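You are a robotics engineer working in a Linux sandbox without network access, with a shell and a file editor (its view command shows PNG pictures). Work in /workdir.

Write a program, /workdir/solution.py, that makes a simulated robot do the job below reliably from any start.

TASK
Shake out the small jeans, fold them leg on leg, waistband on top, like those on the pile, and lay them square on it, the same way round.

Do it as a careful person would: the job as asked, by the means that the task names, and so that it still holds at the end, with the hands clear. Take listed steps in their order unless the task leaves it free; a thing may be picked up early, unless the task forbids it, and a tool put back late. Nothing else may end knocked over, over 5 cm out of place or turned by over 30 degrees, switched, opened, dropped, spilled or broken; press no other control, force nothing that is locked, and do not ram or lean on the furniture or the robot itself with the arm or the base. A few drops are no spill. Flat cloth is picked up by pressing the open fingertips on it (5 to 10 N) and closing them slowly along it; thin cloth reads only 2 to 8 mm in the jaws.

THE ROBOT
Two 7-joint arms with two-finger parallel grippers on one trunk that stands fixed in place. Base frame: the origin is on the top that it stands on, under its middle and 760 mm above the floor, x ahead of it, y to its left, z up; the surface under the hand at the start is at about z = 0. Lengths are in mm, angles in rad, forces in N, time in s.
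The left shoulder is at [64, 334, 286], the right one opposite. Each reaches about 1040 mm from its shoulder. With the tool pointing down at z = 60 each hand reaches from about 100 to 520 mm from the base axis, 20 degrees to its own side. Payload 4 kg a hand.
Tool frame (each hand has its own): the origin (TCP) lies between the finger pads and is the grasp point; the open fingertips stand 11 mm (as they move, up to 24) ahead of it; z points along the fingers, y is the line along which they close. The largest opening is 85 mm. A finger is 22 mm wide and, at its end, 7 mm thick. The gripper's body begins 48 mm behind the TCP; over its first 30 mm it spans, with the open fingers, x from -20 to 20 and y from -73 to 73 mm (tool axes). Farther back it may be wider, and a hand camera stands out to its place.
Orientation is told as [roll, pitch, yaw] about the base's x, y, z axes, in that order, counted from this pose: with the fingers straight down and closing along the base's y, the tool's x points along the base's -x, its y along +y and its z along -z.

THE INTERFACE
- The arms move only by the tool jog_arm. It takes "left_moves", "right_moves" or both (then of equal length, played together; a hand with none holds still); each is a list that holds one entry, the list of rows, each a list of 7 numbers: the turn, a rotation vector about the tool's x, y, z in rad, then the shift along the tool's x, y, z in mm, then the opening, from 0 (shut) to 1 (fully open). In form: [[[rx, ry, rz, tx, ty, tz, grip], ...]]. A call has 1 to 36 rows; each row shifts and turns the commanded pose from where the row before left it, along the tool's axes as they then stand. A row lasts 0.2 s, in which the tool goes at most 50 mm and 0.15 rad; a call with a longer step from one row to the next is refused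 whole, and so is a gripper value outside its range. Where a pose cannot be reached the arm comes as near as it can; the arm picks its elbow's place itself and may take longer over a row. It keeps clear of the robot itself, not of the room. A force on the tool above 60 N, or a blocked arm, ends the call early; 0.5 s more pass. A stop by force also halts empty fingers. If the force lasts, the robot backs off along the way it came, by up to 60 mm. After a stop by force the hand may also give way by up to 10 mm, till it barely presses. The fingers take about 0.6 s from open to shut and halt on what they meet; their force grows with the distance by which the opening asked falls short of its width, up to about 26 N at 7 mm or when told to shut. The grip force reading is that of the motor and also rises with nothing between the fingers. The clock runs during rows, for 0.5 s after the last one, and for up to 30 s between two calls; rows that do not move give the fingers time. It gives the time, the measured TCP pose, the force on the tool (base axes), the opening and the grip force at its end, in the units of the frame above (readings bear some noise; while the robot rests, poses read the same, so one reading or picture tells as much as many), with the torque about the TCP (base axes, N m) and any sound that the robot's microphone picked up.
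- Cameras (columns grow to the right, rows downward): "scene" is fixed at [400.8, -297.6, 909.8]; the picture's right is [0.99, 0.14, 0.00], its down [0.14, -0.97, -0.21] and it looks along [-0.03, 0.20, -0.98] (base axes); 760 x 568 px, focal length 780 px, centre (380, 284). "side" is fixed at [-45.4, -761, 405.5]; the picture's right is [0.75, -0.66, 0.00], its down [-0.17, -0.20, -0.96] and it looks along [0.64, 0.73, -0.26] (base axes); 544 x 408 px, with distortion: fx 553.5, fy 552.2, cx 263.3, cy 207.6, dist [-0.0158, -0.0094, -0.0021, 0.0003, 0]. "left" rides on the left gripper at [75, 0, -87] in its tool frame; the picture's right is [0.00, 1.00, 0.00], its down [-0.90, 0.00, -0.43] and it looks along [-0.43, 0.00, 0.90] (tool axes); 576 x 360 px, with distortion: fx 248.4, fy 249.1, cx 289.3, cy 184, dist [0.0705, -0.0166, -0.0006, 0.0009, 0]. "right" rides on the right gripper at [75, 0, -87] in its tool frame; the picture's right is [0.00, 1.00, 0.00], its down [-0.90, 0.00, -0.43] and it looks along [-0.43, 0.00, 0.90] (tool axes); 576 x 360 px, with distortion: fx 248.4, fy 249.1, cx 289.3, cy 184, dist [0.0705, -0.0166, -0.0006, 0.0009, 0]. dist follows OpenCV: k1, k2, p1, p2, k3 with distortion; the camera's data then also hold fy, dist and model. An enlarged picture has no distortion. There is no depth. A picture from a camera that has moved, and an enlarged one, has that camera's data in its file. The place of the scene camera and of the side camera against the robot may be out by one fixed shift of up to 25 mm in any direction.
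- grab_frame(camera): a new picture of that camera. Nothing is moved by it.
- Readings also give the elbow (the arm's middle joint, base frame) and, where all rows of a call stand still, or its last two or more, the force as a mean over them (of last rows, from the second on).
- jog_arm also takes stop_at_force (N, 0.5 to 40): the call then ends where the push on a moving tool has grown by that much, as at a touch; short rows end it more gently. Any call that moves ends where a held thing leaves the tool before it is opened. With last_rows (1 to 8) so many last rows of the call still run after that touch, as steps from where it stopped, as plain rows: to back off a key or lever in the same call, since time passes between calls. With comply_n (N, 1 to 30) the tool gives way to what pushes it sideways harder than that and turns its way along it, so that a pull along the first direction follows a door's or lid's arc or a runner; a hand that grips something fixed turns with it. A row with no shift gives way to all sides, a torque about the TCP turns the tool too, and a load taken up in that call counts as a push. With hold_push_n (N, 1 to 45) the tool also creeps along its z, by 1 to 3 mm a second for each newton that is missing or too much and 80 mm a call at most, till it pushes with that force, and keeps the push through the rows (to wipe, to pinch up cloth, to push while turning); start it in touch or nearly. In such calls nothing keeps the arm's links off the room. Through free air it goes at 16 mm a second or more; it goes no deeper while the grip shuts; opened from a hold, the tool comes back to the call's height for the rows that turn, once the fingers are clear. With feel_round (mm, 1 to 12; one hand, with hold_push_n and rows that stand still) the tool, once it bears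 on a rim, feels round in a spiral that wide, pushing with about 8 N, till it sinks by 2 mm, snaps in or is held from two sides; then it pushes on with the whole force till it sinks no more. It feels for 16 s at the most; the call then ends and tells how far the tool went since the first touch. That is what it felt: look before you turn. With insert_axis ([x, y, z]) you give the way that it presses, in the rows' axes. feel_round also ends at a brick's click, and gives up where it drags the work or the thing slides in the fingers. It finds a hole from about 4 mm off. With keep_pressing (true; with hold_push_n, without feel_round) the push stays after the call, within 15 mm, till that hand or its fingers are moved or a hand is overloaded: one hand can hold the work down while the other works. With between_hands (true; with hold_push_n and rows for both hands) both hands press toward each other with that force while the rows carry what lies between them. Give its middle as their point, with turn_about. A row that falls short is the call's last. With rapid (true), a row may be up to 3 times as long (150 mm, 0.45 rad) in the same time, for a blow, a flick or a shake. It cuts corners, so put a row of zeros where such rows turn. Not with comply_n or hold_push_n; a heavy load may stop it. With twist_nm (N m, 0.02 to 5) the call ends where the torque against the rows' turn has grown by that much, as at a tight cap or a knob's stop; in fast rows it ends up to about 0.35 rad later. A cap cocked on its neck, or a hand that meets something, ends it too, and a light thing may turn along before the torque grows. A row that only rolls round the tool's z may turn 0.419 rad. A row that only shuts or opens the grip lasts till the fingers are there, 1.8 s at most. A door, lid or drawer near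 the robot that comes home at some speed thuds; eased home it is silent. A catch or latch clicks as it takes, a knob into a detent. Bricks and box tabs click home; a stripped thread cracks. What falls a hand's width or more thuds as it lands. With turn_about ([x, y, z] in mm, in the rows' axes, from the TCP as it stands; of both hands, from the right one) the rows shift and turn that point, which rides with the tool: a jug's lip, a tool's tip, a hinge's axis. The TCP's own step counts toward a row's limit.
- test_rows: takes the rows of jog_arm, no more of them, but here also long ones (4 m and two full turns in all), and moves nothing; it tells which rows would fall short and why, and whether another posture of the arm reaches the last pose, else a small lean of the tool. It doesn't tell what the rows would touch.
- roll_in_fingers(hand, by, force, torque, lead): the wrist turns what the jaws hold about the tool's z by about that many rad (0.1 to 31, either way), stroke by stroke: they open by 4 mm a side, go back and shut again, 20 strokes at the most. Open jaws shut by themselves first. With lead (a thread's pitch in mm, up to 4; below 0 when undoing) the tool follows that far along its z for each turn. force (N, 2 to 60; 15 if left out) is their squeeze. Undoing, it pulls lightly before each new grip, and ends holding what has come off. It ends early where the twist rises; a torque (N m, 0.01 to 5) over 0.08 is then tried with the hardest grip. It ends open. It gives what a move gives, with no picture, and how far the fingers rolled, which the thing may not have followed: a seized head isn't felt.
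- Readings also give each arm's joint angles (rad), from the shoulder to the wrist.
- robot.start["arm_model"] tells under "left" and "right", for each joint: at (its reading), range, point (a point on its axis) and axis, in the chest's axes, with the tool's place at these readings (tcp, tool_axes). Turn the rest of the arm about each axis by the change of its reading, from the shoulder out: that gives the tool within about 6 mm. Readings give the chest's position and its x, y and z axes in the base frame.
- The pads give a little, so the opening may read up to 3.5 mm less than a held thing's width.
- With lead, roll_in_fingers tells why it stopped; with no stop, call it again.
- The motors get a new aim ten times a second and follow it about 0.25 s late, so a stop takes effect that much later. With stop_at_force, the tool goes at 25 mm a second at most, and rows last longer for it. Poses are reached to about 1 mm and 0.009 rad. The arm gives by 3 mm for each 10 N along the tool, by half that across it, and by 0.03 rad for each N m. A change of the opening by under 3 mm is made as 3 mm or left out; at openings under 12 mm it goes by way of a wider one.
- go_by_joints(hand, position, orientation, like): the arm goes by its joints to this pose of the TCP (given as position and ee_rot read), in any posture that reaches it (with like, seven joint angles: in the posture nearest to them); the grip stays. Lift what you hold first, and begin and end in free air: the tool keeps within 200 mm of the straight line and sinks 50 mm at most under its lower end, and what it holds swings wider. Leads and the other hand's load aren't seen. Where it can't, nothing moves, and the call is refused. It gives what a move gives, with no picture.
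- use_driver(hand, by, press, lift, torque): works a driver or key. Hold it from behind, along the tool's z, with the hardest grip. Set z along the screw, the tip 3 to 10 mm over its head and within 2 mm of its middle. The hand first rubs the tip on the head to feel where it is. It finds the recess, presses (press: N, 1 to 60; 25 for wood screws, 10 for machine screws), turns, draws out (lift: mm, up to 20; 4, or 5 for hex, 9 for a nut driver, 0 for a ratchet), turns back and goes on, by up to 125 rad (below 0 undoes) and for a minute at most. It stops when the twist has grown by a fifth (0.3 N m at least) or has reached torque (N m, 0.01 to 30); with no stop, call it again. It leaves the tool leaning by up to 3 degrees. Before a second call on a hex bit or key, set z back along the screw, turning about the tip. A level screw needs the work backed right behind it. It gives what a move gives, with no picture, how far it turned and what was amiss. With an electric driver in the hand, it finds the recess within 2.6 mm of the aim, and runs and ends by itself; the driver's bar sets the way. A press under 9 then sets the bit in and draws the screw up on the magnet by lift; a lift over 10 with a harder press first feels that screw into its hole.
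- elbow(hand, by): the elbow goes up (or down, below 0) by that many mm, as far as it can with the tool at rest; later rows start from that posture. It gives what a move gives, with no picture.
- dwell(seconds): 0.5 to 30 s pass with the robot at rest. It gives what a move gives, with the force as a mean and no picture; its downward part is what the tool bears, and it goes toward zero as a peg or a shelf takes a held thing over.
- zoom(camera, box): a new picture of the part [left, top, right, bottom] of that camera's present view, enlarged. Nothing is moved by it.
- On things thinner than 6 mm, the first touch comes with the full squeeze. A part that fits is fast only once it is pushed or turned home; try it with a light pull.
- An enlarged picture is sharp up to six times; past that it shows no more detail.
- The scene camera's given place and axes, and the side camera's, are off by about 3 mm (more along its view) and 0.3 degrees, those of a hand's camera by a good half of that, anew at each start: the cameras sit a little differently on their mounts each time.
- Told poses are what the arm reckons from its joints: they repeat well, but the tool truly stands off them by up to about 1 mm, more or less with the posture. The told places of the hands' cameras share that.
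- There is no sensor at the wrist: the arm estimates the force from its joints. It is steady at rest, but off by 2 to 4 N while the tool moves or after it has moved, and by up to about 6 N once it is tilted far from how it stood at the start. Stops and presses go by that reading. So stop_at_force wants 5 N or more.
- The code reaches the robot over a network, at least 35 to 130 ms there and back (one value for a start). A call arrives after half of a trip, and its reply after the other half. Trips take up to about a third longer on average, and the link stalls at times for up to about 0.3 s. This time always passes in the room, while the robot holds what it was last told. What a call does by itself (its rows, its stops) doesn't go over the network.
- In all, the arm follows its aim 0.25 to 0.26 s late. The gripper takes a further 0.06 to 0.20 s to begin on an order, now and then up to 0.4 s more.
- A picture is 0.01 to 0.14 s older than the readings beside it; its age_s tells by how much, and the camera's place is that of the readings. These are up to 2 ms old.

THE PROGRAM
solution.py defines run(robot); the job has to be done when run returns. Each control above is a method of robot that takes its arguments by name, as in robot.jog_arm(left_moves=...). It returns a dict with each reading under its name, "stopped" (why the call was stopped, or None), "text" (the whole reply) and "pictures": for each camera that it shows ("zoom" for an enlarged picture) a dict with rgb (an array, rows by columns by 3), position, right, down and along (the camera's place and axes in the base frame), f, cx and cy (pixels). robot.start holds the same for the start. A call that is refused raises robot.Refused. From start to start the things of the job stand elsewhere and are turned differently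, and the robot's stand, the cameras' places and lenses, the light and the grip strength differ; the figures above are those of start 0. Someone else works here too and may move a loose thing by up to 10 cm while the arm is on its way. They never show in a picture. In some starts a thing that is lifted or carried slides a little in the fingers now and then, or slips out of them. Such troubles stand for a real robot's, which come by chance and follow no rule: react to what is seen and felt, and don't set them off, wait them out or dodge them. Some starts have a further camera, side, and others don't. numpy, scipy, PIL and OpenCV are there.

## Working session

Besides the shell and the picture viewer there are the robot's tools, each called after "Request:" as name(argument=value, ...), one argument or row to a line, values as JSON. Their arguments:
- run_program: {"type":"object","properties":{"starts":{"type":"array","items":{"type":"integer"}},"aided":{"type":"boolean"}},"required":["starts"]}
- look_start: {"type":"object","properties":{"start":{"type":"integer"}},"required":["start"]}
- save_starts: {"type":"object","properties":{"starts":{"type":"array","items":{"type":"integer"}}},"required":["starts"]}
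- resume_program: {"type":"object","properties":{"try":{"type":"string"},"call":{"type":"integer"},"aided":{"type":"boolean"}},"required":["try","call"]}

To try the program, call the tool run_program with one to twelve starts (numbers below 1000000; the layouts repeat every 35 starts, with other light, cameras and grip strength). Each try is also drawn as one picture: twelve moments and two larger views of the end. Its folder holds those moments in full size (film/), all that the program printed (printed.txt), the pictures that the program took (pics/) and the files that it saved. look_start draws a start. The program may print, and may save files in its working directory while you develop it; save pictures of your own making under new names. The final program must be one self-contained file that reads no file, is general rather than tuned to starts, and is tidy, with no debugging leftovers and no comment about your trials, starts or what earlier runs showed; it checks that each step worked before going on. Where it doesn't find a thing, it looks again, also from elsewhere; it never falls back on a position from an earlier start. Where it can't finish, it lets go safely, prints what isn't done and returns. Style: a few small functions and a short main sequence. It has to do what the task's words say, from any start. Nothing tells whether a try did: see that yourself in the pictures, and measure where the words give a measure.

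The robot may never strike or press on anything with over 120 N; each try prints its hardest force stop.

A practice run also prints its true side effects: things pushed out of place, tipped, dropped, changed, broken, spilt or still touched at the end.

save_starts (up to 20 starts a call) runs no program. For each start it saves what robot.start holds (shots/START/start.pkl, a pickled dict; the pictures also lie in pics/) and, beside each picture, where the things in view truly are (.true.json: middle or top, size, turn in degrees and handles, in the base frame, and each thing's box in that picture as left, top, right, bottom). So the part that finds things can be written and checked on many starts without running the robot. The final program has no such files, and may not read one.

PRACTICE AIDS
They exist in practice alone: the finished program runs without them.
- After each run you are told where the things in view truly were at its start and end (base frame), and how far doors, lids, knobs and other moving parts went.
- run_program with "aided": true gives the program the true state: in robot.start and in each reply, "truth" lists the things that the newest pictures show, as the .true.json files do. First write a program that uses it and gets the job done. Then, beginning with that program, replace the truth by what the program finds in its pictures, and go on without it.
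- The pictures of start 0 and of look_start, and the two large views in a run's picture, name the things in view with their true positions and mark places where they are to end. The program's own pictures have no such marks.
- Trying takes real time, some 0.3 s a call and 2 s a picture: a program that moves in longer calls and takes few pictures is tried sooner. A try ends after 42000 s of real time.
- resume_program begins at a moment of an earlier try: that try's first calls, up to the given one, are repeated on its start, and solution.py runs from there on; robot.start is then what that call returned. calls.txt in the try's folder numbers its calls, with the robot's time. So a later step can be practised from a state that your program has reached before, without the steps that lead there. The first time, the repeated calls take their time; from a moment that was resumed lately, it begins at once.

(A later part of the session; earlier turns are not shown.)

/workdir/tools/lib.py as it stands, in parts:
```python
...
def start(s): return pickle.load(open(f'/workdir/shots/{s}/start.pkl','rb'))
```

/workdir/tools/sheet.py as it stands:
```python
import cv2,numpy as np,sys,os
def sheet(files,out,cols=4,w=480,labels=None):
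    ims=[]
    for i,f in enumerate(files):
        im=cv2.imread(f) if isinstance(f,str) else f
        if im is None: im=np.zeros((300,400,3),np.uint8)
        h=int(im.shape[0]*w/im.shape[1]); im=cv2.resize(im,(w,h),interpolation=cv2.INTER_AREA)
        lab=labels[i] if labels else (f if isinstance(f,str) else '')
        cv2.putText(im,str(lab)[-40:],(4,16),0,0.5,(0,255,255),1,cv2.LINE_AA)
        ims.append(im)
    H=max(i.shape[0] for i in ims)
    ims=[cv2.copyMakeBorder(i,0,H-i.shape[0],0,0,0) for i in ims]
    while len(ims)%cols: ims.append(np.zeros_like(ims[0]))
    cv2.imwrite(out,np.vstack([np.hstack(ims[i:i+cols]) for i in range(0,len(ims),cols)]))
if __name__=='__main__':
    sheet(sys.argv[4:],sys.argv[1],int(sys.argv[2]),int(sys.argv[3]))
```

View /workdir/viz/a.png

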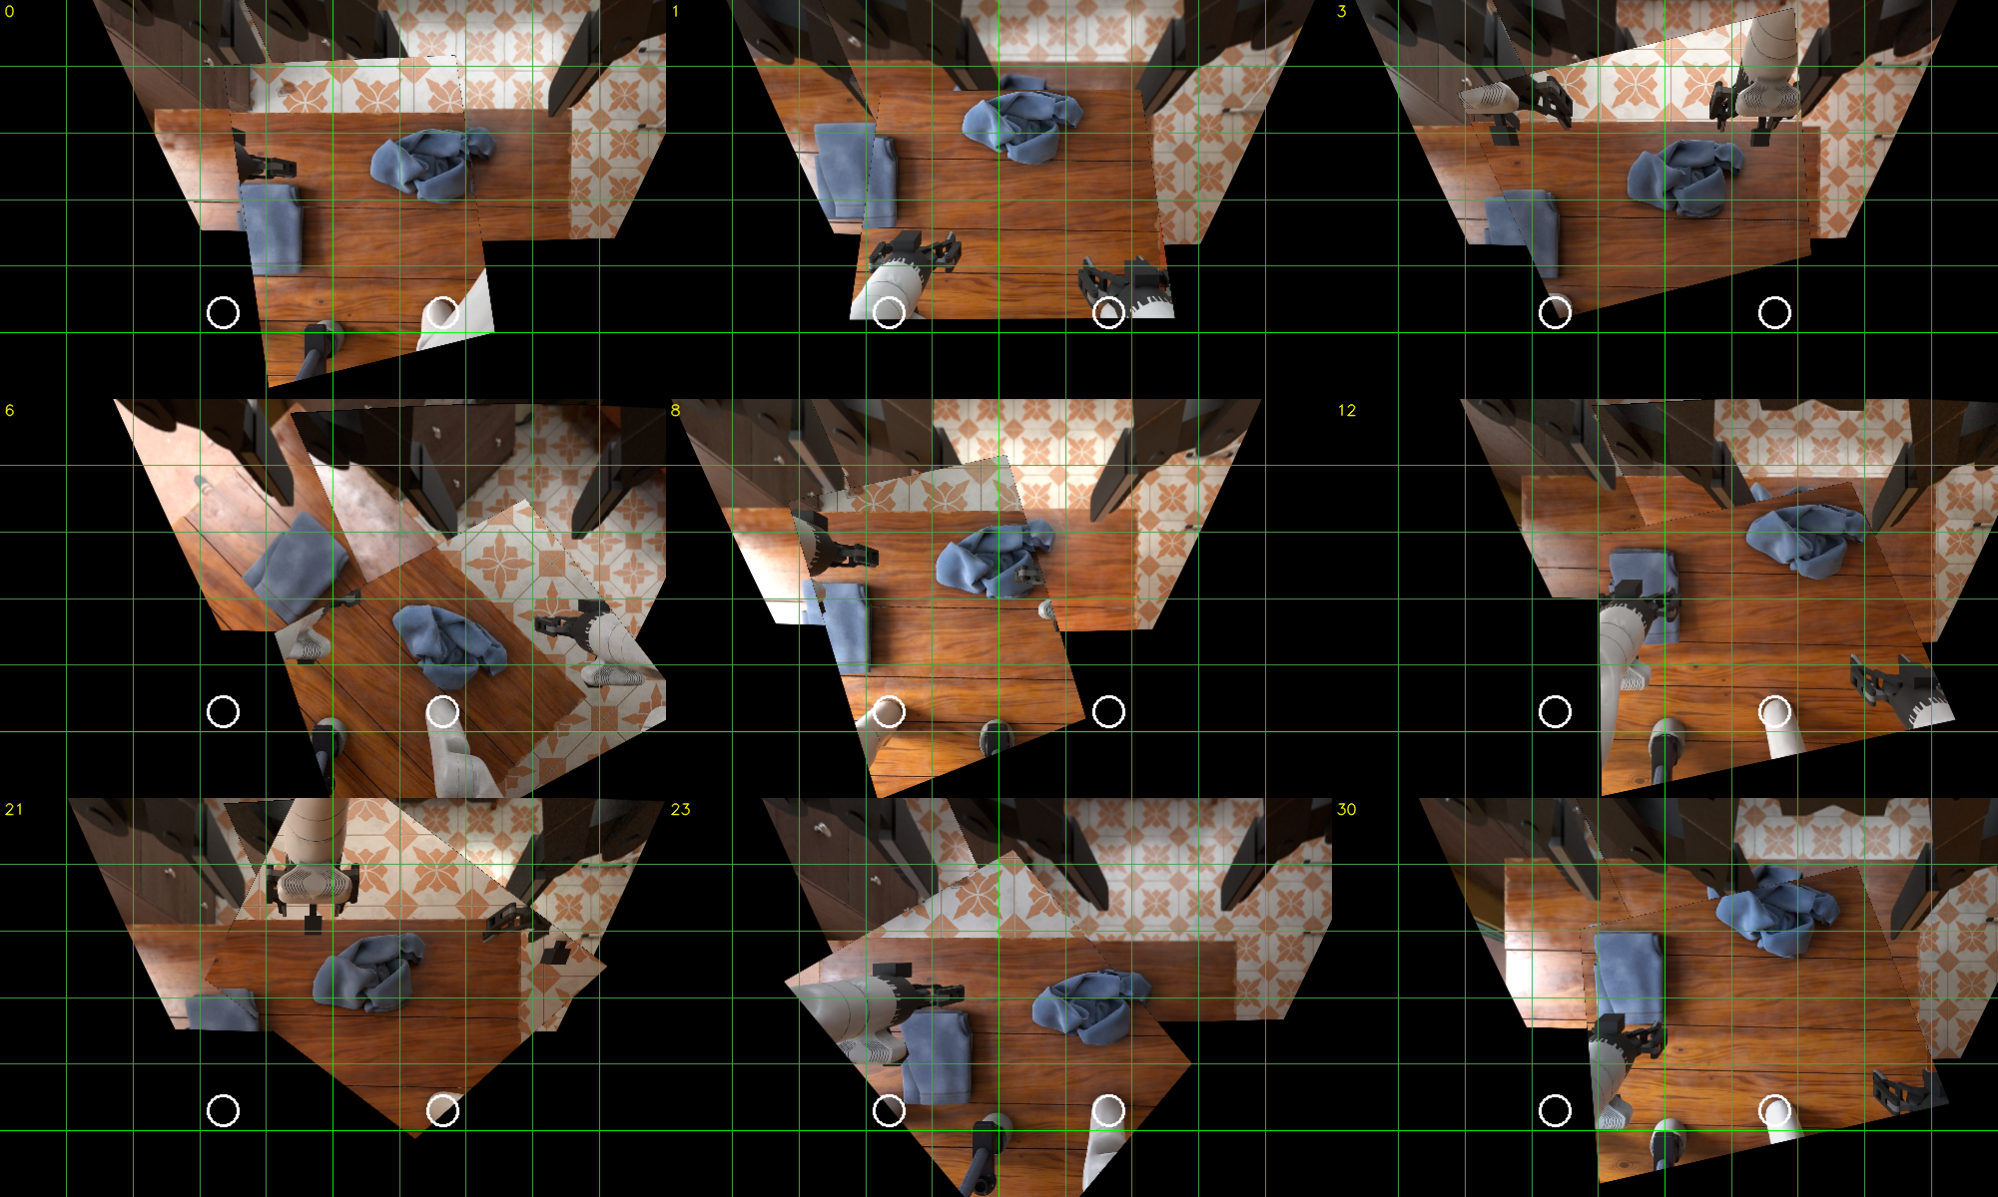

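```bash
cd /workdir; cat > tools/kin.py <<'E'
import numpy as np
from scipy.spatial.transform import Rotation as Rot
R0=np.diag([-1.,1,-1])
def rv(v):
    t=np.linalg.norm(v)
    if t<1e-12: return np.eye(3)
    k=v/t; K=np.array([[0,-k[2],k[1]],[k[2],0,-k[0]],[-k[1],k[0],0]])
    return np.eye(3)+np.sin(t)*K+(1-np.cos(t))*K@K
class Arm:
    def __init__(s,start,h):
        m=start['arm_model'][h]; c=np.array(start['chest position'])
        s.at=np.array(m['at']); s.rng=np.array(m['range']); s.P=np.array(m['point'])+c; s.A=np.array(m['axis']); s.A/=np.linalg.norm(s.A,axis=1)[:,None]
        s.tcp=np.array(m['tcp'])+c; s.R=np.array(m['tool_axes']).T
    def fk(s,q):
        R=np.eye(3); t=np.zeros(3); P=[];A=[]
        for i in range(7):
            p=R@s.P[i]+t; a=R@s.A[i]; P.append(p);A.append(a)
            Q=rv(a*(q[i]-s.at[i])); R=Q@R; t=Q@(t-p)+p
        return R@s.tcp+t,R@s.R,np.array(P),np.array(A)
    def ik(s,p,R,q,it=60):
        q=np.array(q,float)
        for _ in range(it):
            t,Q,P,A=s.fk(q)
            e=np.r_[(p-t)/300,Rot.from_matrix(R@Q.T).as_rotvec()]
            if np.abs(e).max()<2e-3: break
            J=np.vstack([np.cross(A,t-P).T/300,A.T])
            dq=J.T@np.linalg.solve(J@J.T+1e-3*np.eye(6),e)
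            dq*=min(1,0.3/np.abs(dq).max())
            q=np.clip(q+dq,s.rng[:,0]+.03,s.rng[:,1]-.03)
        return q,np.abs(e).max()
E
cat > tools/ex.py <<'E'
import sys,time,numpy as np
sys.path.insert(0,'/workdir/tools')
from lib import *
from scipy.spatial.transform import Slerp
def ori(yaw=0,pitch=0,roll=0):
    """fingers down, spun by roll about the vertical, then tipped by pitch toward heading yaw (degrees)"""
    y,p,r=np.radians([yaw,pitch,roll])
    return Rot.from_rotvec(p*np.array([np.sin(y),-np.cos(y),0])).as_matrix()@Rot.from_euler('z',r).as_matrix()@R0
class B:
    def __init__(s,robot):
        s.robot=robot; s.r=robot.start; s.t0=time.time()
        s.g={h:(1. if s.r[h+'_grip_width']>60 else 0.) for h in('left','right')}
    def pos(s,h): return np.array(s.r[h+'_position'])
    def rot(s,h): return Rot.from_euler('xyz',s.r[h+'_ee_rot']).as_matrix()@R0
    def log(s,tag):
        r=s.r
        print(f"[{r['time_s']:.1f}s/{time.time()-s.t0:.0f}] {tag}",*[f"{h[0]}:{r[h+'_position']} w{r[h+'_grip_width']} F{r[h+'_wrist_force']} q{np.round(r[h+'_joint angles'],1).tolist()}" for h in('left','right')],r['stopped'] or '',*[f'{k}:{v}' for k,v in r.items() if 'reach' in k or 'sound' in k or 'hear' in k],flush=True)
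    def truth(s):
        for t in s.r.get('truth') or []:
            if 'blue' in t['name']: print('    T',{k:v for k,v in t.items() if k not in('name','corners')}); return t
    def play(s,paths,tag='',**kw):
        """paths: hand -> list of (p,R,grip)"""
        n=max(len(p) for p in paths.values())
        for a in range(0,n,36):
            mv={}
            for h,path in paths.items():
                path=list(path)+[path[-1]]*(n-len(path))
                p,R=(s.pos(h),s.rot(h)) if a==0 else path[a-1][:2]; rows=[]
                for q,Q,g in path[a:a+36]:
                    rows.append([*Rot.from_matrix(R.T@Q).as_rotvec().tolist(),*(R.T@(q-p)).tolist(),float(g)]); p,R=q,Q
                    s.g[h]=g
                mv[h+'_moves']=[rows]
            s.r=s.robot.jog_arm(**mv,**kw); s.log(tag)
            if s.r['stopped']: break
    def plan(s,goals,step=48,turn=.145):
        """goals: hand -> list of waypoints (p,R[,grip])"""
        paths={h:[] for h in goals}; cur={h:(s.pos(h),s.rot(h),s.g[h]) for h in goals}
        for i in range(len(next(iter(goals.values())))):
            nx={}
            for h in goals:
                w=goals[h][i]; c=cur[h]
                nx[h]=(c[0] if w[0] is None else np.array(w[0],float), c[1] if len(w)<2 or w[1] is None else w[1], c[2] if len(w)<3 else w[2])
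            d={h:Rot.from_matrix(cur[h][1].T@nx[h][1]).as_rotvec() for h in goals}
            n=max(1,*[int(np.ceil(max(np.linalg.norm(nx[h][0]-cur[h][0])/step,np.linalg.norm(d[h])/turn))) for h in goals])
            for h in goals:
                for k in range(1,n+1):
                    paths[h].append((cur[h][0]+(nx[h][0]-cur[h][0])*k/n,cur[h][1]@Rot.from_rotvec(d[h]*k/n).as_matrix(),nx[h][2]))
            cur=nx
        return paths
    def go(s,tag='go',step=48,turn=.145,kw={},**goals):
        goals={h:(g if isinstance(g,list) else [g]) for h,g in goals.items()}
        s.play(s.plan(goals,step,turn),tag,**kw)
    def still(s,hs,grips,tag='still',**kw):
        s.play({h:[(s.pos(h),s.rot(h),g) for g in grips] for h in hs},tag,**kw)
    def pic(s,*cams):
        out=[]
        for c in cams:
            r=s.robot.grab_frame(camera=c); out.append(r['pictures'][c])
            if r.get('truth'): s.r['truth']=r['truth']
        s.truth()
        return out
E
cat > solution.py <<'E'
import sys; sys.path.insert(0,'/workdir/tools')
from ex import *
def run(robot):
    b=B(robot); t=b.truth()
    p=np.array(t['own_corners'][0])
    b.go(right=[((p[0]+10,p[1]+10,150),ori(),.6),((p[0]+10,p[1]+10,45),ori(),.6)],left=[((300,330,300),ori(-60,20,0)),((250,450,400),ori(-60,70,-60))])
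    b.pic('right')
    b.go('down',right=((p[0]+10,p[1]+10,5),None),kw=dict(stop_at_force=6))
    b.still(['right'],[.5,.4,.3,.2,.1,0,0,0],hold_push_n=7)
    b.pic('right')
    b.go(right=[((p[0],p[1],300),ori()),((480,-150,650),ori(20,45,0))])
    b.pic('left','side')
    b.go(right=[((480,-150,1020),ori(20,100,0))])
    b.pic('left','side','scene','right')
E
```

```text
(no output)
```

Request:
run_program(
  starts=[3],
  aided=true,
)

```text
start 3: the program ran to its end; ended at 18 s after 13 calls; force stops 0; side effects: kid jeans is still touched; picture: runs/004_start3/film.png
truly, at the start (base frame, mm): small blue jeans middle [449.0, -60.0, 27.0], its own corners (two of the hem, then the upper outer ends) [[464.0, -216.0, 19.0], [515.0, -113.0, 24.0], [519.0, 15.0, 10.0], [452.0, -82.0, 6.0]], the middle of its top edge [443.0, -19.0, 2.0], 26% lying open; folded small jeans middle [275.0, 414.0, 40.0], turned 91.0 degrees; folded small jeans middle [281.0, 418.0, 13.0], turned 89.0 degrees
truly, at the end (base frame, mm): small blue jeans middle [520.0, -146.0, 490.0], its own corners (two of the hem, then the upper outer ends) [[495.0, -143.0, 1014.0], [593.0, -101.0, 5.0], [558.0, -130.0, 292.0], [521.0, -259.0, 391.0]], the middle of its top edge [508.0, -178.0, 349.0], 11% lying open; folded small jeans middle [275.0, 414.0, 40.0], turned 91.0 degrees; folded small jeans middle [281.0, 418.0, 13.0], turned 89.0 degrees
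    T {'centre': [449.0, -60.0, 27.0], 'top_z': 106.0, 'own_corners': [[464.0, -216.0, 19.0], [515.0, -113.0, 24.0], [519.0, 15.0, 10.0], [452.0, -82.0, 6.0]], 'lies_open': 0.26, 'neck': [443.0, -19.0, 2.0]}
[6.0s/52] go l:[250.7, 450.1, 400.7] w85.1 F[2.1, 1.6, -0.6] q[1.7, -1.8, -0.0, 1.9, 0.6, 1.8, 3.1] r:[474.0, -206.5, 45.8] w51.1 F[0.4, -1.0, -0.3] q[-0.1, 0.7, -0.5, 1.9, 0.6, 0.7, 2.3] 
    T {'centre': [449.0, -61.0, 27.0], 'top_z': 106.0, 'own_corners': [[464.0, -220.0, 18.0], [515.0, -114.0, 24.0], [519.0, 15.0, 10.0], [452.0, -82.0, 6.0]], 'lies_open': 0.26, 'neck': [443.0, -19.0, 2.0]}
[7.9s/105] down l:[250.7, 450.0, 400.7] w85.1 F[2.2, 1.6, -0.6] q[1.7, -1.8, -0.0, 1.9, 0.6, 1.8, 3.1] r:[474.7, -206.2, 25.7] w51.1 F[1.2, -1.8, 1.8] q[-0.1, 0.8, -0.5, 1.9, 0.6, 0.6, 2.3] stopped in row 1 (right hand): the force on the tool changed by as much as was asked; the commanded pose now lies on the row's line, as far along as the tool got
[11.6s/218] still l:[250.6, 450.0, 400.7] w85.1 F[2.1, 1.7, -0.6] q[1.7, -1.8, -0.0, 1.9, 0.6, 1.8, 3.1] r:[475.2, -205.0, 29.3] w4.4 F[1.6, -2.3, 6.8] q[-0.0, 0.8, -0.5, 1.9, 0.6, 0.6, 2.3] 
    T {'centre': [449.0, -63.0, 26.0], 'top_z': 106.0, 'own_corners': [[466.0, -206.0, 12.0], [515.0, -117.0, 21.0], [519.0, 15.0, 9.0], [452.0, -82.0, 6.0]], 'lies_open': 0.26, 'neck': [443.0, -19.0, 2.0]}
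[15.0s/313] go l:[250.7, 450.0, 400.7] w85.1 F[2.2, 1.5, -0.6] q[1.7, -1.8, -0.0, 1.9, 0.6, 1.8, 3.1] r:[484.3, -149.4, 646.6] w4.4 F[-1.4, -1.3, -3.2] q[-0.5, -0.1, -0.8, 1.1, -0.0, 1.3, 2.8] 
    T {'centre': [483.0, -63.0, 180.0], 'top_z': 657.0, 'own_corners': [[489.0, -146.0, 628.0], [539.0, -116.0, 2.0], [519.0, 16.0, 9.0], [478.0, -122.0, 2.0]], 'lies_open': 0.23, 'neck': [446.0, -30.0, 2.0]}
[17.5s/375] go l:[250.7, 450.0, 400.7] w85.1 F[2.1, 1.7, -0.6] q[1.7, -1.8, -0.0, 1.9, 0.6, 1.8, 3.1] r:[478.7, -151.2, 1020.0] w4.4 F[-3.1, 1.3, -2.0] q[-0.5, -0.1, -0.8, 0.7, -0.1, 0.8, 2.8] 
    T {'centre': [520.0, -146.0, 490.0], 'top_z': 1047.0, 'own_corners': [[495.0, -143.0, 1014.0], [593.0, -101.0, 5.0], [558.0, -131.0, 292.0], [521.0, -258.0, 391.0]], 'lies_open': 0.11, 'neck': [508.0, -178.0, 349.0]}
```

```bash
cd /workdir; ls runs/004_start3/pics/*.png; python3 tools/sheet.py viz/a.png 3 620 $(ls runs/004_start3/pics/*.png | grep -v 000_)
```

```text
runs/004_start3/pics/000_left.png
runs/004_start3/pics/000_right.png
runs/004_start3/pics/000_scene.png
runs/004_start3/pics/000_side.png
runs/004_start3/pics/003_right.png
runs/004_start3/pics/007_right.png
runs/004_start3/pics/009_left.png
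runs/004_start3/pics/010_side.png
runs/004_start3/pics/013_left.png
runs/004_start3/pics/014_side.png
runs/004_start3/pics/015_scene.png
runs/004_start3/pics/016_right.png
```

View /workdir/viz/a.png

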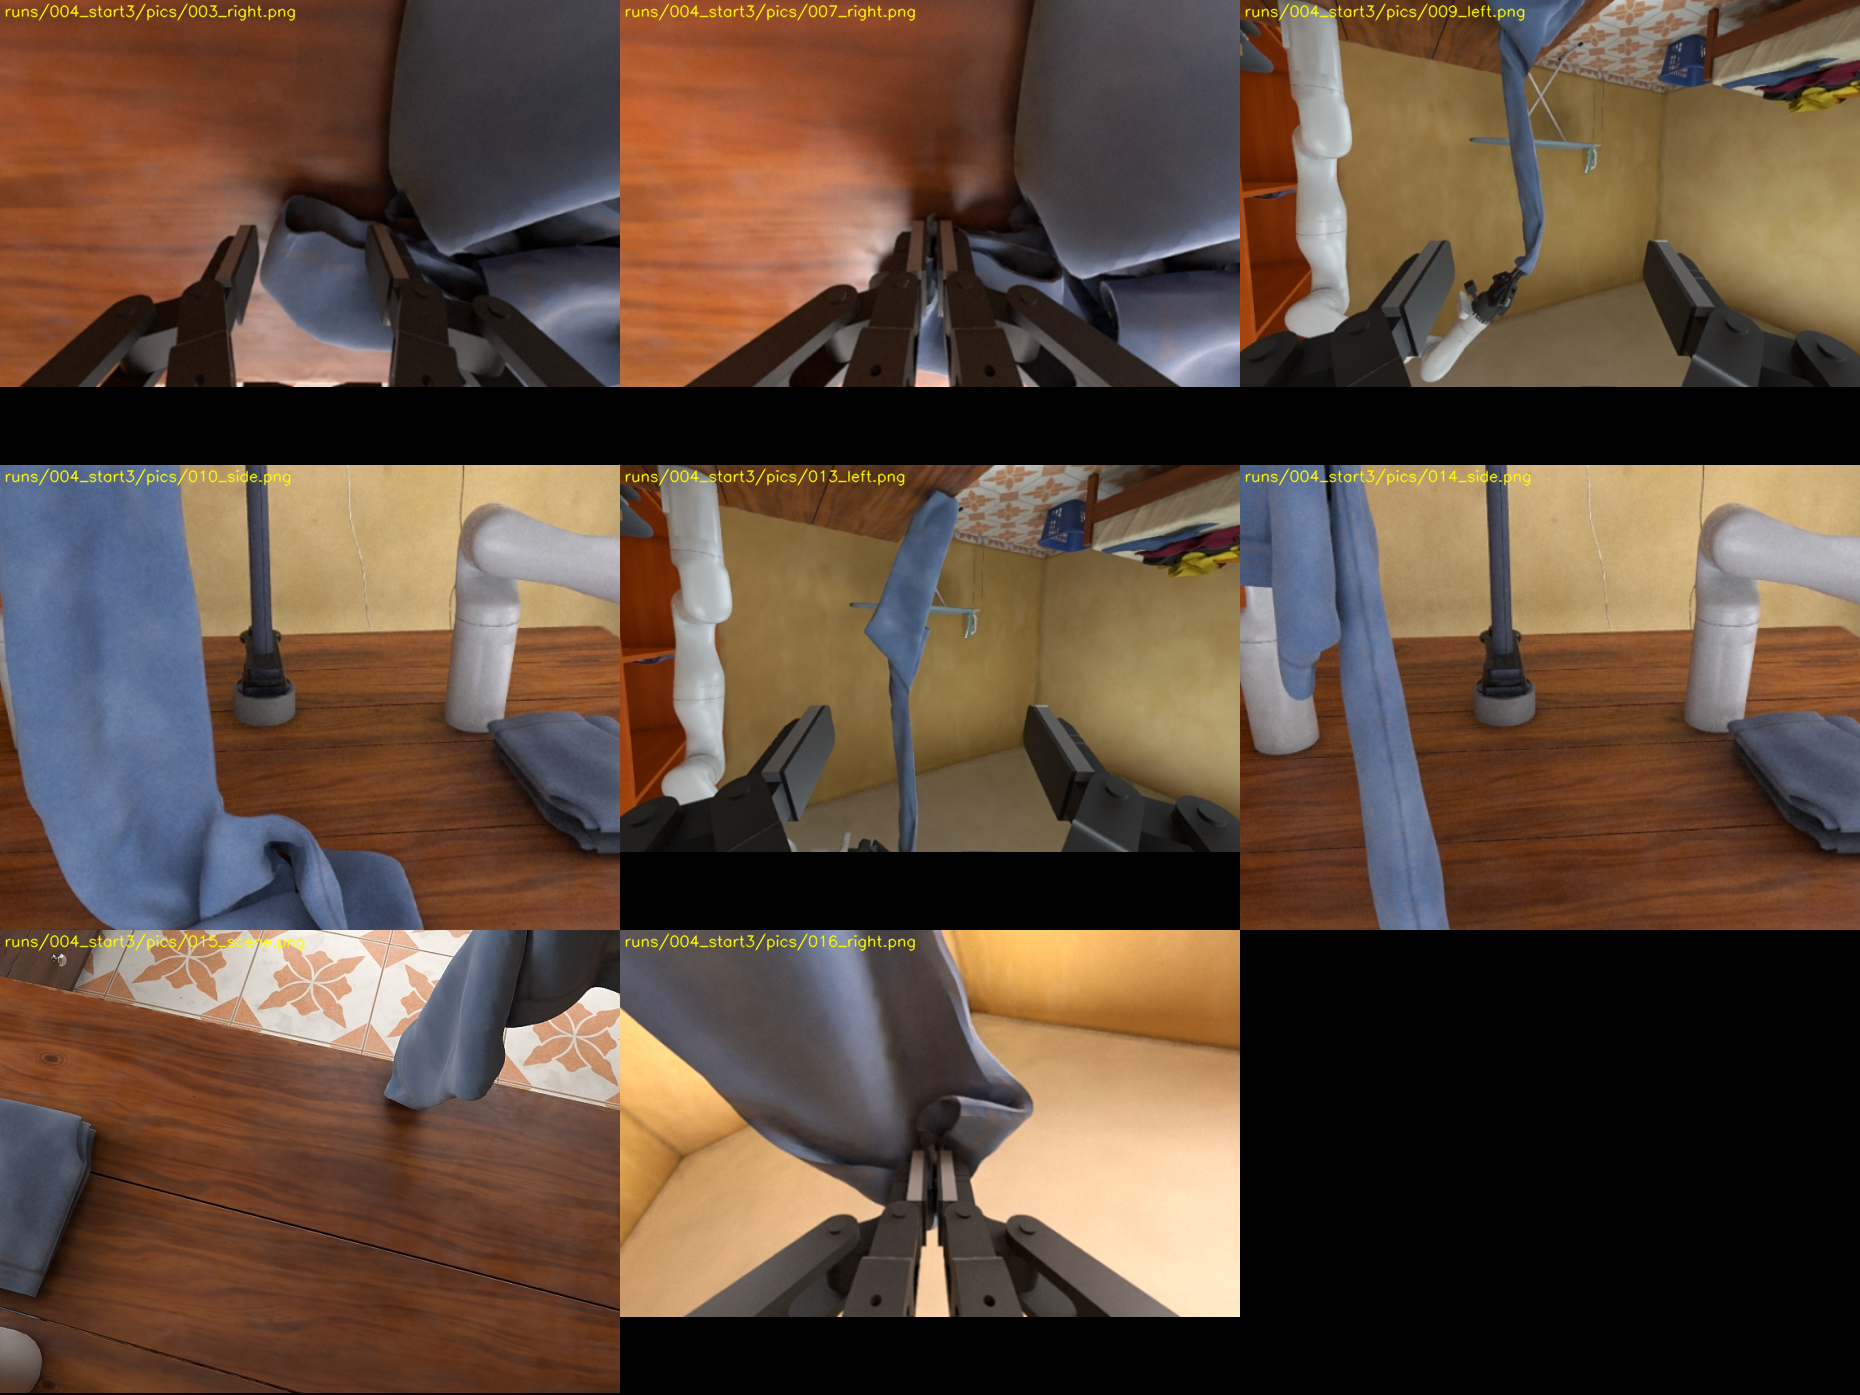

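```bash
cd /workdir; which gcc cc g++ clang tcc; cat runs/004_start3/calls.txt; mkdir -p var; cat >> tools/ex.py <<'E'
import os
def variant(name):
    for i in range(100):
        try: os.mkdir(f'/workdir/var/{name}_{i}'); print('variant',i,time.ctime(),flush=True); return i
        except FileExistsError: pass
E
cat > solution.py <<'E'
import sys; sys.path.insert(0,'/workdir/tools')
from ex import *
def run(robot):
    b=B(robot); v=variant('e2'); t=b.truth()
    if robot.start['time_s']<1:
        p=np.array(t['own_corners'][1])
        b.go(right=[((p[0]-25,p[1]+10,150),ori(0,0,90),1),((p[0]-25,p[1]+10,45),ori(0,0,90),1)],left=((300,330,300),ori(-60,20,0)))
        b.go('down',right=((p[0]-25,p[1]+10,5),None),kw=dict(stop_at_force=6))
        print(time.ctime())
    else:
        b.go(right=[((430,50,1060),None),((430,-200,800),ori(20,70,0))],left=[((380,250,350),ori(0,0,-60)),((380,150,300),ori(0,0,-60))])
        b.pic('left','scene')
        print(time.ctime())
E
```

```text
1 6.0 s jog_arm
2 6.1 s grab_frame
3 7.9 s jog_arm
4 11.6 s jog_arm
5 11.7 s grab_frame
6 15.0 s jog_arm
7 15.1 s grab_frame
8 15.1 s grab_frame
9 17.5 s jog_arm
10 17.5 s grab_frame
11 17.6 s grab_frame
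12 17.6 s grab_frame
13 17.7 s grab_frame
which: no gcc in (/usr/local/sbin:/usr/local/bin:/usr/sbin:/usr/bin:/sbin:/bin)
which: no cc in (/usr/local/sbin:/usr/local/bin:/usr/sbin:/usr/bin:/sbin:/bin)
which: no g++ in (/usr/local/sbin:/usr/local/bin:/usr/sbin:/usr/bin:/sbin:/bin)
which: no clang in (/usr/local/sbin:/usr/local/bin:/usr/sbin:/usr/bin:/sbin:/bin)
which: no tcc in (/usr/local/sbin:/usr/local/bin:/usr/sbin:/usr/bin:/sbin:/bin)
```

Request:
resume_program(
  try="004_start3",
  call=13,
  aided=true,
)

```text
start 3: the program ran to its end; ended at 22 s after 3 calls; force stops 0; side effects: kid jeans is still touched; picture: runs/005_start3/film.png
truly, at the start (base frame, mm): small blue jeans middle [449.0, -60.0, 27.0], its own corners (two of the hem, then the upper outer ends) [[464.0, -216.0, 19.0], [515.0, -113.0, 24.0], [519.0, 15.0, 10.0], [452.0, -82.0, 6.0]], the middle of its top edge [443.0, -19.0, 2.0], 26% lying open; folded small jeans middle [275.0, 414.0, 40.0], turned 91.0 degrees; folded small jeans middle [281.0, 418.0, 13.0], turned 89.0 degrees
truly, at the end (base frame, mm): small blue jeans middle [483.0, -26.0, 511.0], its own corners (two of the hem, then the upper outer ends) [[466.0, -19.0, 1037.0], [543.0, -36.0, 5.0], [507.0, -37.0, 314.0], [479.0, -122.0, 411.0]], the middle of its top edge [449.0, -44.0, 372.0], 11% lying open; folded small jeans middle [275.0, 414.0, 40.0], turned 91.0 degrees; folded small jeans middle [281.0, 418.0, 13.0], turned 89.0 degrees
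variant 0 Wed Dec 30 04:18:59 2026
    T {'centre': [520.0, -146.0, 490.0], 'top_z': 1047.0, 'own_corners': [[495.0, -143.0, 1014.0], [593.0, -101.0, 5.0], [558.0, -131.0, 292.0], [521.0, -258.0, 391.0]], 'lies_open': 0.11, 'neck': [508.0, -178.0, 349.0]}
[21.7s/101] go l:[337.6, 316.4, 366.2] w85.1 F[-1.1, -0.1, 1.6] q[2.1, -1.2, 0.5, 1.9, 0.8, 1.8, 2.8] r:[448.6, -27.1, 1042.8] w4.4 F[-2.8, -1.4, -1.5] q[1.0, 0.3, -0.8, 0.1, 1.6, 1.2, 2.5]  right hand out of reach, approached as far as the arm can:row 6 (row 6: joint 4 at its end (1 is at the shoulder); short by 11.0 mm and 0.0 rad)
    T {'centre': [483.0, -27.0, 511.0], 'top_z': 1070.0, 'own_corners': [[466.0, -19.0, 1037.0], [543.0, -36.0, 5.0], [507.0, -37.0, 314.0], [478.0, -122.0, 411.0]], 'lies_open': 0.11, 'neck': [449.0, -45.0, 372.0]}
Wed Dec 30 04:20:44 2026
```

Request:
run_program(
  starts=[10,15,16,19,22,24],
  aided=true,
)

```text
start 10: the program crashed; ended at 0 s after 0 calls; force stops 0; side effects: none; picture: runs/006_start10/film.png
truly, at the start (base frame, mm): small blue jeans middle [456.0, -16.0, 27.0], its own corners (two of the hem, then the upper outer ends) [[489.0, -169.0, 19.0], [528.0, -62.0, 24.0], [518.0, 66.0, 10.0], [462.0, -37.0, 6.0]], the middle of its top edge [446.0, 24.0, 2.0], 26% lying open; folded small jeans middle [275.0, 414.0, 40.0], turned 91.0 degrees; folded small jeans middle [281.0, 418.0, 13.0], turned 89.0 degrees
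truly, at the end (base frame, mm): small blue jeans middle [456.0, -16.0, 27.0], its own corners (two of the hem, then the upper outer ends) [[489.0, -169.0, 19.0], [528.0, -62.0, 24.0], [518.0, 66.0, 10.0], [462.0, -37.0, 6.0]], the middle of its top edge [446.0, 24.0, 2.0], 26% lying open; folded small jeans middle [275.0, 414.0, 40.0], turned 91.0 degrees; folded small jeans middle [281.0, 418.0, 13.0], turned 89.0 degrees
variant 3 Wed Dec 30 04:23:47 2026
    T {'centre': [456.0, -16.0, 27.0], 'top_z': 106.0, 'own_corners': [[489.0, -169.0, 19.0], [528.0, -62.0, 24.0], [518.0, 66.0, 10.0], [462.0, -37.0, 6.0]], 'lies_open': 0.26, 'neck': [446.0, 24.0, 2.0]}
Traceback (most recent call last):
  File "solution.py", line 7, in run
    b.go(right=[((p[0]-25,p[1]+10,150),ori(0,0,90),1),((p[0]-25,p[1]+10,45),ori(0,0,90),1)],left=((300,330,300),ori(-60,20,0)))
    ~~~~^^^^^^^^^^^^^^^^^^^^^^^^^^^^^^^^^^^^^^^^^^^^^^^^^^^^^^^^^^^^^^^^^^^^^^^^^^^^^^^^^^^^^^^^^^^^^^^^^^^^^^^^^^^^^^^^^^^^^^^
  File "/workdir/tools/ex.py", line 52, in go
    s.play(s.plan(goals,step,turn),tag,**kw)
           ~~~~~~^^^^^^^^^^^^^^^^^
  File "/workdir/tools/ex.py", line 41, in plan
    w=goals[h][i]; c=cur[h]
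      ~~~~~~~~^^^
IndexError: list index out of range

start 15: the program crashed; ended at 0 s after 0 calls; force stops 0; side effects: none; picture: runs/006_start15/film.png
truly, at the start (base frame, mm): small blue jeans middle [448.0, -47.0, 27.0], its own corners (two of the hem, then the upper outer ends) [[433.0, -203.0, 19.0], [502.0, -113.0, 24.0], [532.0, 12.0, 10.0], [447.0, -69.0, 6.0]], the middle of its top edge [451.0, -6.0, 2.0], 26% lying open; folded small jeans middle [275.0, 414.0, 40.0], turned 91.0 degrees; folded small jeans middle [282.0, 418.0, 13.0], turned 89.0 degrees
truly, at the end (base frame, mm): small blue jeans middle [448.0, -47.0, 27.0], its own corners (two of the hem, then the upper outer ends) [[433.0, -203.0, 19.0], [502.0, -113.0, 24.0], [532.0, 12.0, 10.0], [447.0, -69.0, 6.0]], the middle of its top edge [451.0, -6.0, 2.0], 26% lying open; folded small jeans middle [275.0, 414.0, 40.0], turned 91.0 degrees; folded small jeans middle [282.0, 418.0, 13.0], turned 89.0 degrees
variant 1 Wed Dec 30 04:23:43 2026
    T {'centre': [448.0, -47.0, 27.0], 'top_z': 106.0, 'own_corners': [[433.0, -203.0, 19.0], [502.0, -113.0, 24.0], [532.0, 12.0, 10.0], [447.0, -69.0, 6.0]], 'lies_open': 0.26, 'neck': [451.0, -6.0, 2.0]}
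Traceback (most recent call last):
  File "solution.py", line 7, in run
    b.go(right=[((p[0]-25,p[1]+10,150),ori(0,0,90),1),((p[0]-25,p[1]+10,45),ori(0,0,90),1)],left=((300,330,300),ori(-60,20,0)))
    ~~~~^^^^^^^^^^^^^^^^^^^^^^^^^^^^^^^^^^^^^^^^^^^^^^^^^^^^^^^^^^^^^^^^^^^^^^^^^^^^^^^^^^^^^^^^^^^^^^^^^^^^^^^^^^^^^^^^^^^^^^^
  File "/workdir/tools/ex.py", line 52, in go
    s.play(s.plan(goals,step,turn),tag,**kw)
           ~~~~~~^^^^^^^^^^^^^^^^^
  File "/workdir/tools/ex.py", line 41, in plan
    w=goals[h][i]; c=cur[h]
      ~~~~~~~~^^^
IndexError: list index out of range

start 16: the program crashed; ended at 0 s after 0 calls; force stops 0; side effects: none; picture: runs/006_start16/film.png
truly, at the start (base frame, mm): small blue jeans middle [479.0, -65.0, 27.0], its own corners (two of the hem, then the upper outer ends) [[483.0, -221.0, 19.0], [541.0, -123.0, 24.0], [555.0, 5.0, 10.0], [481.0, -87.0, 6.0]], the middle of its top edge [477.0, -23.0, 2.0], 26% lying open; folded small jeans middle [275.0, 414.0, 40.0], turned 91.0 degrees; folded small jeans middle [281.0, 418.0, 13.0], turned 89.0 degrees
truly, at the end (base frame, mm): small blue jeans middle [479.0, -65.0, 27.0], its own corners (two of the hem, then the upper outer ends) [[483.0, -221.0, 19.0], [541.0, -123.0, 24.0], [555.0, 5.0, 10.0], [481.0, -87.0, 6.0]], the middle of its top edge [477.0, -23.0, 2.0], 26% lying open; folded small jeans middle [275.0, 414.0, 40.0], turned 91.0 degrees; folded small jeans middle [281.0, 418.0, 13.0], turned 89.0 degrees
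variant 6 Wed Dec 30 04:23:48 2026
    T {'centre': [479.0, -65.0, 27.0], 'top_z': 106.0, 'own_corners': [[483.0, -221.0, 19.0], [541.0, -123.0, 24.0], [555.0, 5.0, 10.0], [481.0, -87.0, 6.0]], 'lies_open': 0.26, 'neck': [477.0, -23.0, 2.0]}
Traceback (most recent call last):
  File "solution.py", line 7, in run
    b.go(right=[((p[0]-25,p[1]+10,150),ori(0,0,90),1),((p[0]-25,p[1]+10,45),ori(0,0,90),1)],left=((300,330,300),ori(-60,20,0)))
    ~~~~^^^^^^^^^^^^^^^^^^^^^^^^^^^^^^^^^^^^^^^^^^^^^^^^^^^^^^^^^^^^^^^^^^^^^^^^^^^^^^^^^^^^^^^^^^^^^^^^^^^^^^^^^^^^^^^^^^^^^^^
  File "/workdir/tools/ex.py", line 52, in go
    s.play(s.plan(goals,step,turn),tag,**kw)
           ~~~~~~^^^^^^^^^^^^^^^^^
  File "/workdir/tools/ex.py", line 41, in plan
    w=goals[h][i]; c=cur[h]
      ~~~~~~~~^^^
IndexError: list index out of range

start 19: the program crashed; ended at 0 s after 0 calls; force stops 0; side effects: none; picture: runs/006_start19/film.png
truly, at the start (base frame, mm): small blue jeans middle [454.0, -35.0, 27.0], its own corners (two of the hem, then the upper outer ends) [[437.0, -190.0, 19.0], [508.0, -101.0, 24.0], [539.0, 24.0, 10.0], [453.0, -57.0, 6.0]], the middle of its top edge [458.0, 6.0, 2.0], 26% lying open; folded small jeans middle [275.0, 414.0, 40.0], turned 91.0 degrees; folded small jeans middle [281.0, 418.0, 13.0], turned 89.0 degrees
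truly, at the end (base frame, mm): small blue jeans middle [454.0, -35.0, 27.0], its own corners (two of the hem, then the upper outer ends) [[437.0, -190.0, 19.0], [508.0, -101.0, 24.0], [539.0, 24.0, 10.0], [453.0, -57.0, 6.0]], the middle of its top edge [458.0, 6.0, 2.0], 26% lying open; folded small jeans middle [275.0, 414.0, 40.0], turned 91.0 degrees; folded small jeans middle [281.0, 418.0, 13.0], turned 89.0 degrees
variant 2 Wed Dec 30 04:23:45 2026
    T {'centre': [454.0, -35.0, 27.0], 'top_z': 106.0, 'own_corners': [[437.0, -190.0, 19.0], [508.0, -101.0, 24.0], [539.0, 24.0, 10.0], [453.0, -57.0, 6.0]], 'lies_open': 0.26, 'neck': [458.0, 6.0, 2.0]}
Traceback (most recent call last):
  File "solution.py", line 7, in run
    b.go(right=[((p[0]-25,p[1]+10,150),ori(0,0,90),1),((p[0]-25,p[1]+10,45),ori(0,0,90),1)],left=((300,330,300),ori(-60,20,0)))
    ~~~~^^^^^^^^^^^^^^^^^^^^^^^^^^^^^^^^^^^^^^^^^^^^^^^^^^^^^^^^^^^^^^^^^^^^^^^^^^^^^^^^^^^^^^^^^^^^^^^^^^^^^^^^^^^^^^^^^^^^^^^
  File "/workdir/tools/ex.py", line 52, in go
    s.play(s.plan(goals,step,turn),tag,**kw)
           ~~~~~~^^^^^^^^^^^^^^^^^
  File "/workdir/tools/ex.py", line 41, in plan
    w=goals[h][i]; c=cur[h]
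      ~~~~~~~~^^^
IndexError: list index out of range

start 22: the program crashed; ended at 0 s after 0 calls; force stops 0; side effects: none; picture: runs/006_start22/film.png
truly, at the start (base frame, mm): small blue jeans middle [453.0, -44.0, 27.0], its own corners (two of the hem, then the upper outer ends) [[468.0, -199.0, 19.0], [519.0, -97.0, 24.0], [523.0, 31.0, 10.0], [456.0, -66.0, 6.0]], the middle of its top edge [447.0, -3.0, 2.0], 26% lying open; folded small jeans middle [275.0, 364.0, 40.0], turned 91.0 degrees; folded small jeans middle [281.0, 368.0, 13.0], turned 89.0 degrees
truly, at the end (base frame, mm): small blue jeans middle [453.0, -44.0, 27.0], its own corners (two of the hem, then the upper outer ends) [[468.0, -199.0, 19.0], [519.0, -97.0, 24.0], [523.0, 31.0, 10.0], [456.0, -66.0, 6.0]], the middle of its top edge [447.0, -3.0, 2.0], 26% lying open; folded small jeans middle [275.0, 364.0, 40.0], turned 91.0 degrees; folded small jeans middle [281.0, 368.0, 13.0], turned 89.0 degrees
variant 5 Wed Dec 30 04:23:48 2026
    T {'centre': [453.0, -44.0, 27.0], 'top_z': 107.0, 'own_corners': [[468.0, -199.0, 19.0], [519.0, -97.0, 24.0], [523.0, 31.0, 10.0], [456.0, -66.0, 6.0]], 'lies_open': 0.26, 'neck': [447.0, -3.0, 2.0]}
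Traceback (most recent call last):
  File "solution.py", line 7, in run
    b.go(right=[((p[0]-25,p[1]+10,150),ori(0,0,90),1),((p[0]-25,p[1]+10,45),ori(0,0,90),1)],left=((300,330,300),ori(-60,20,0)))
    ~~~~^^^^^^^^^^^^^^^^^^^^^^^^^^^^^^^^^^^^^^^^^^^^^^^^^^^^^^^^^^^^^^^^^^^^^^^^^^^^^^^^^^^^^^^^^^^^^^^^^^^^^^^^^^^^^^^^^^^^^^^
  File "/workdir/tools/ex.py", line 52, in go
    s.play(s.plan(goals,step,turn),tag,**kw)
           ~~~~~~^^^^^^^^^^^^^^^^^
  File "/workdir/tools/ex.py", line 41, in plan
    w=goals[h][i]; c=cur[h]
      ~~~~~~~~^^^
IndexError: list index out of range

start 24: the program crashed; ended at 0 s after 0 calls; force stops 0; side effects: none; picture: runs/006_start24/film.png
truly, at the start (base frame, mm): small blue jeans middle [463.0, -43.0, 27.0], its own corners (two of the hem, then the upper outer ends) [[460.0, -199.0, 19.0], [522.0, -104.0, 24.0], [542.0, 22.0, 10.0], [464.0, -65.0, 6.0]], the middle of its top edge [463.0, -2.0, 2.0], 26% lying open; folded small jeans middle [275.0, 414.0, 40.0], turned 91.0 degrees; folded small jeans middle [281.0, 418.0, 13.0], turned 89.0 degrees
truly, at the end (base frame, mm): small blue jeans middle [463.0, -43.0, 27.0], its own corners (two of the hem, then the upper outer ends) [[460.0, -199.0, 19.0], [522.0, -104.0, 24.0], [542.0, 22.0, 10.0], [464.0, -65.0, 6.0]], the middle of its top edge [463.0, -2.0, 2.0], 26% lying open; folded small jeans middle [275.0, 414.0, 40.0], turned 91.0 degrees; folded small jeans middle [281.0, 418.0, 13.0], turned 89.0 degrees
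variant 4 Wed Dec 30 04:23:47 2026
    T {'centre': [463.0, -43.0, 27.0], 'top_z': 107.0, 'own_corners': [[460.0, -199.0, 19.0], [522.0, -104.0, 24.0], [542.0, 22.0, 10.0], [464.0, -65.0, 6.0]], 'lies_open': 0.26, 'neck': [463.0, -2.0, 2.0]}
Traceback (most recent call last):
  File "solution.py", line 7, in run
    b.go(right=[((p[0]-25,p[1]+10,150),ori(0,0,90),1),((p[0]-25,p[1]+10,45),ori(0,0,90),1)],left=((300,330,300),ori(-60,20,0)))
    ~~~~^^^^^^^^^^^^^^^^^^^^^^^^^^^^^^^^^^^^^^^^^^^^^^^^^^^^^^^^^^^^^^^^^^^^^^^^^^^^^^^^^^^^^^^^^^^^^^^^^^^^^^^^^^^^^^^^^^^^^^^
  File "/workdir/tools/ex.py", line 52, in go
    s.play(s.plan(goals,step,turn),tag,**kw)
           ~~~~~~^^^^^^^^^^^^^^^^^
  File "/workdir/tools/ex.py", line 41, in plan
    w=goals[h][i]; c=cur[h]
      ~~~~~~~~^^^
IndexError: list index out of range
```

```bash
cd /workdir; ls runs; cat tools/ex.py | head -5; python3 tools/sheet.py viz/a.png 2 620 $(ls runs/005_start3/pics/*.png)
```

```text
003_start0
004_start3
005_start3
006_start10
006_start15
006_start16
006_start19
006_start22
006_start24
import sys,time,numpy as np
sys.path.insert(0,'/workdir/tools')
from lib import *
from scipy.spatial.transform import Slerp
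def ori(yaw=0,pitch=0,roll=0):
```

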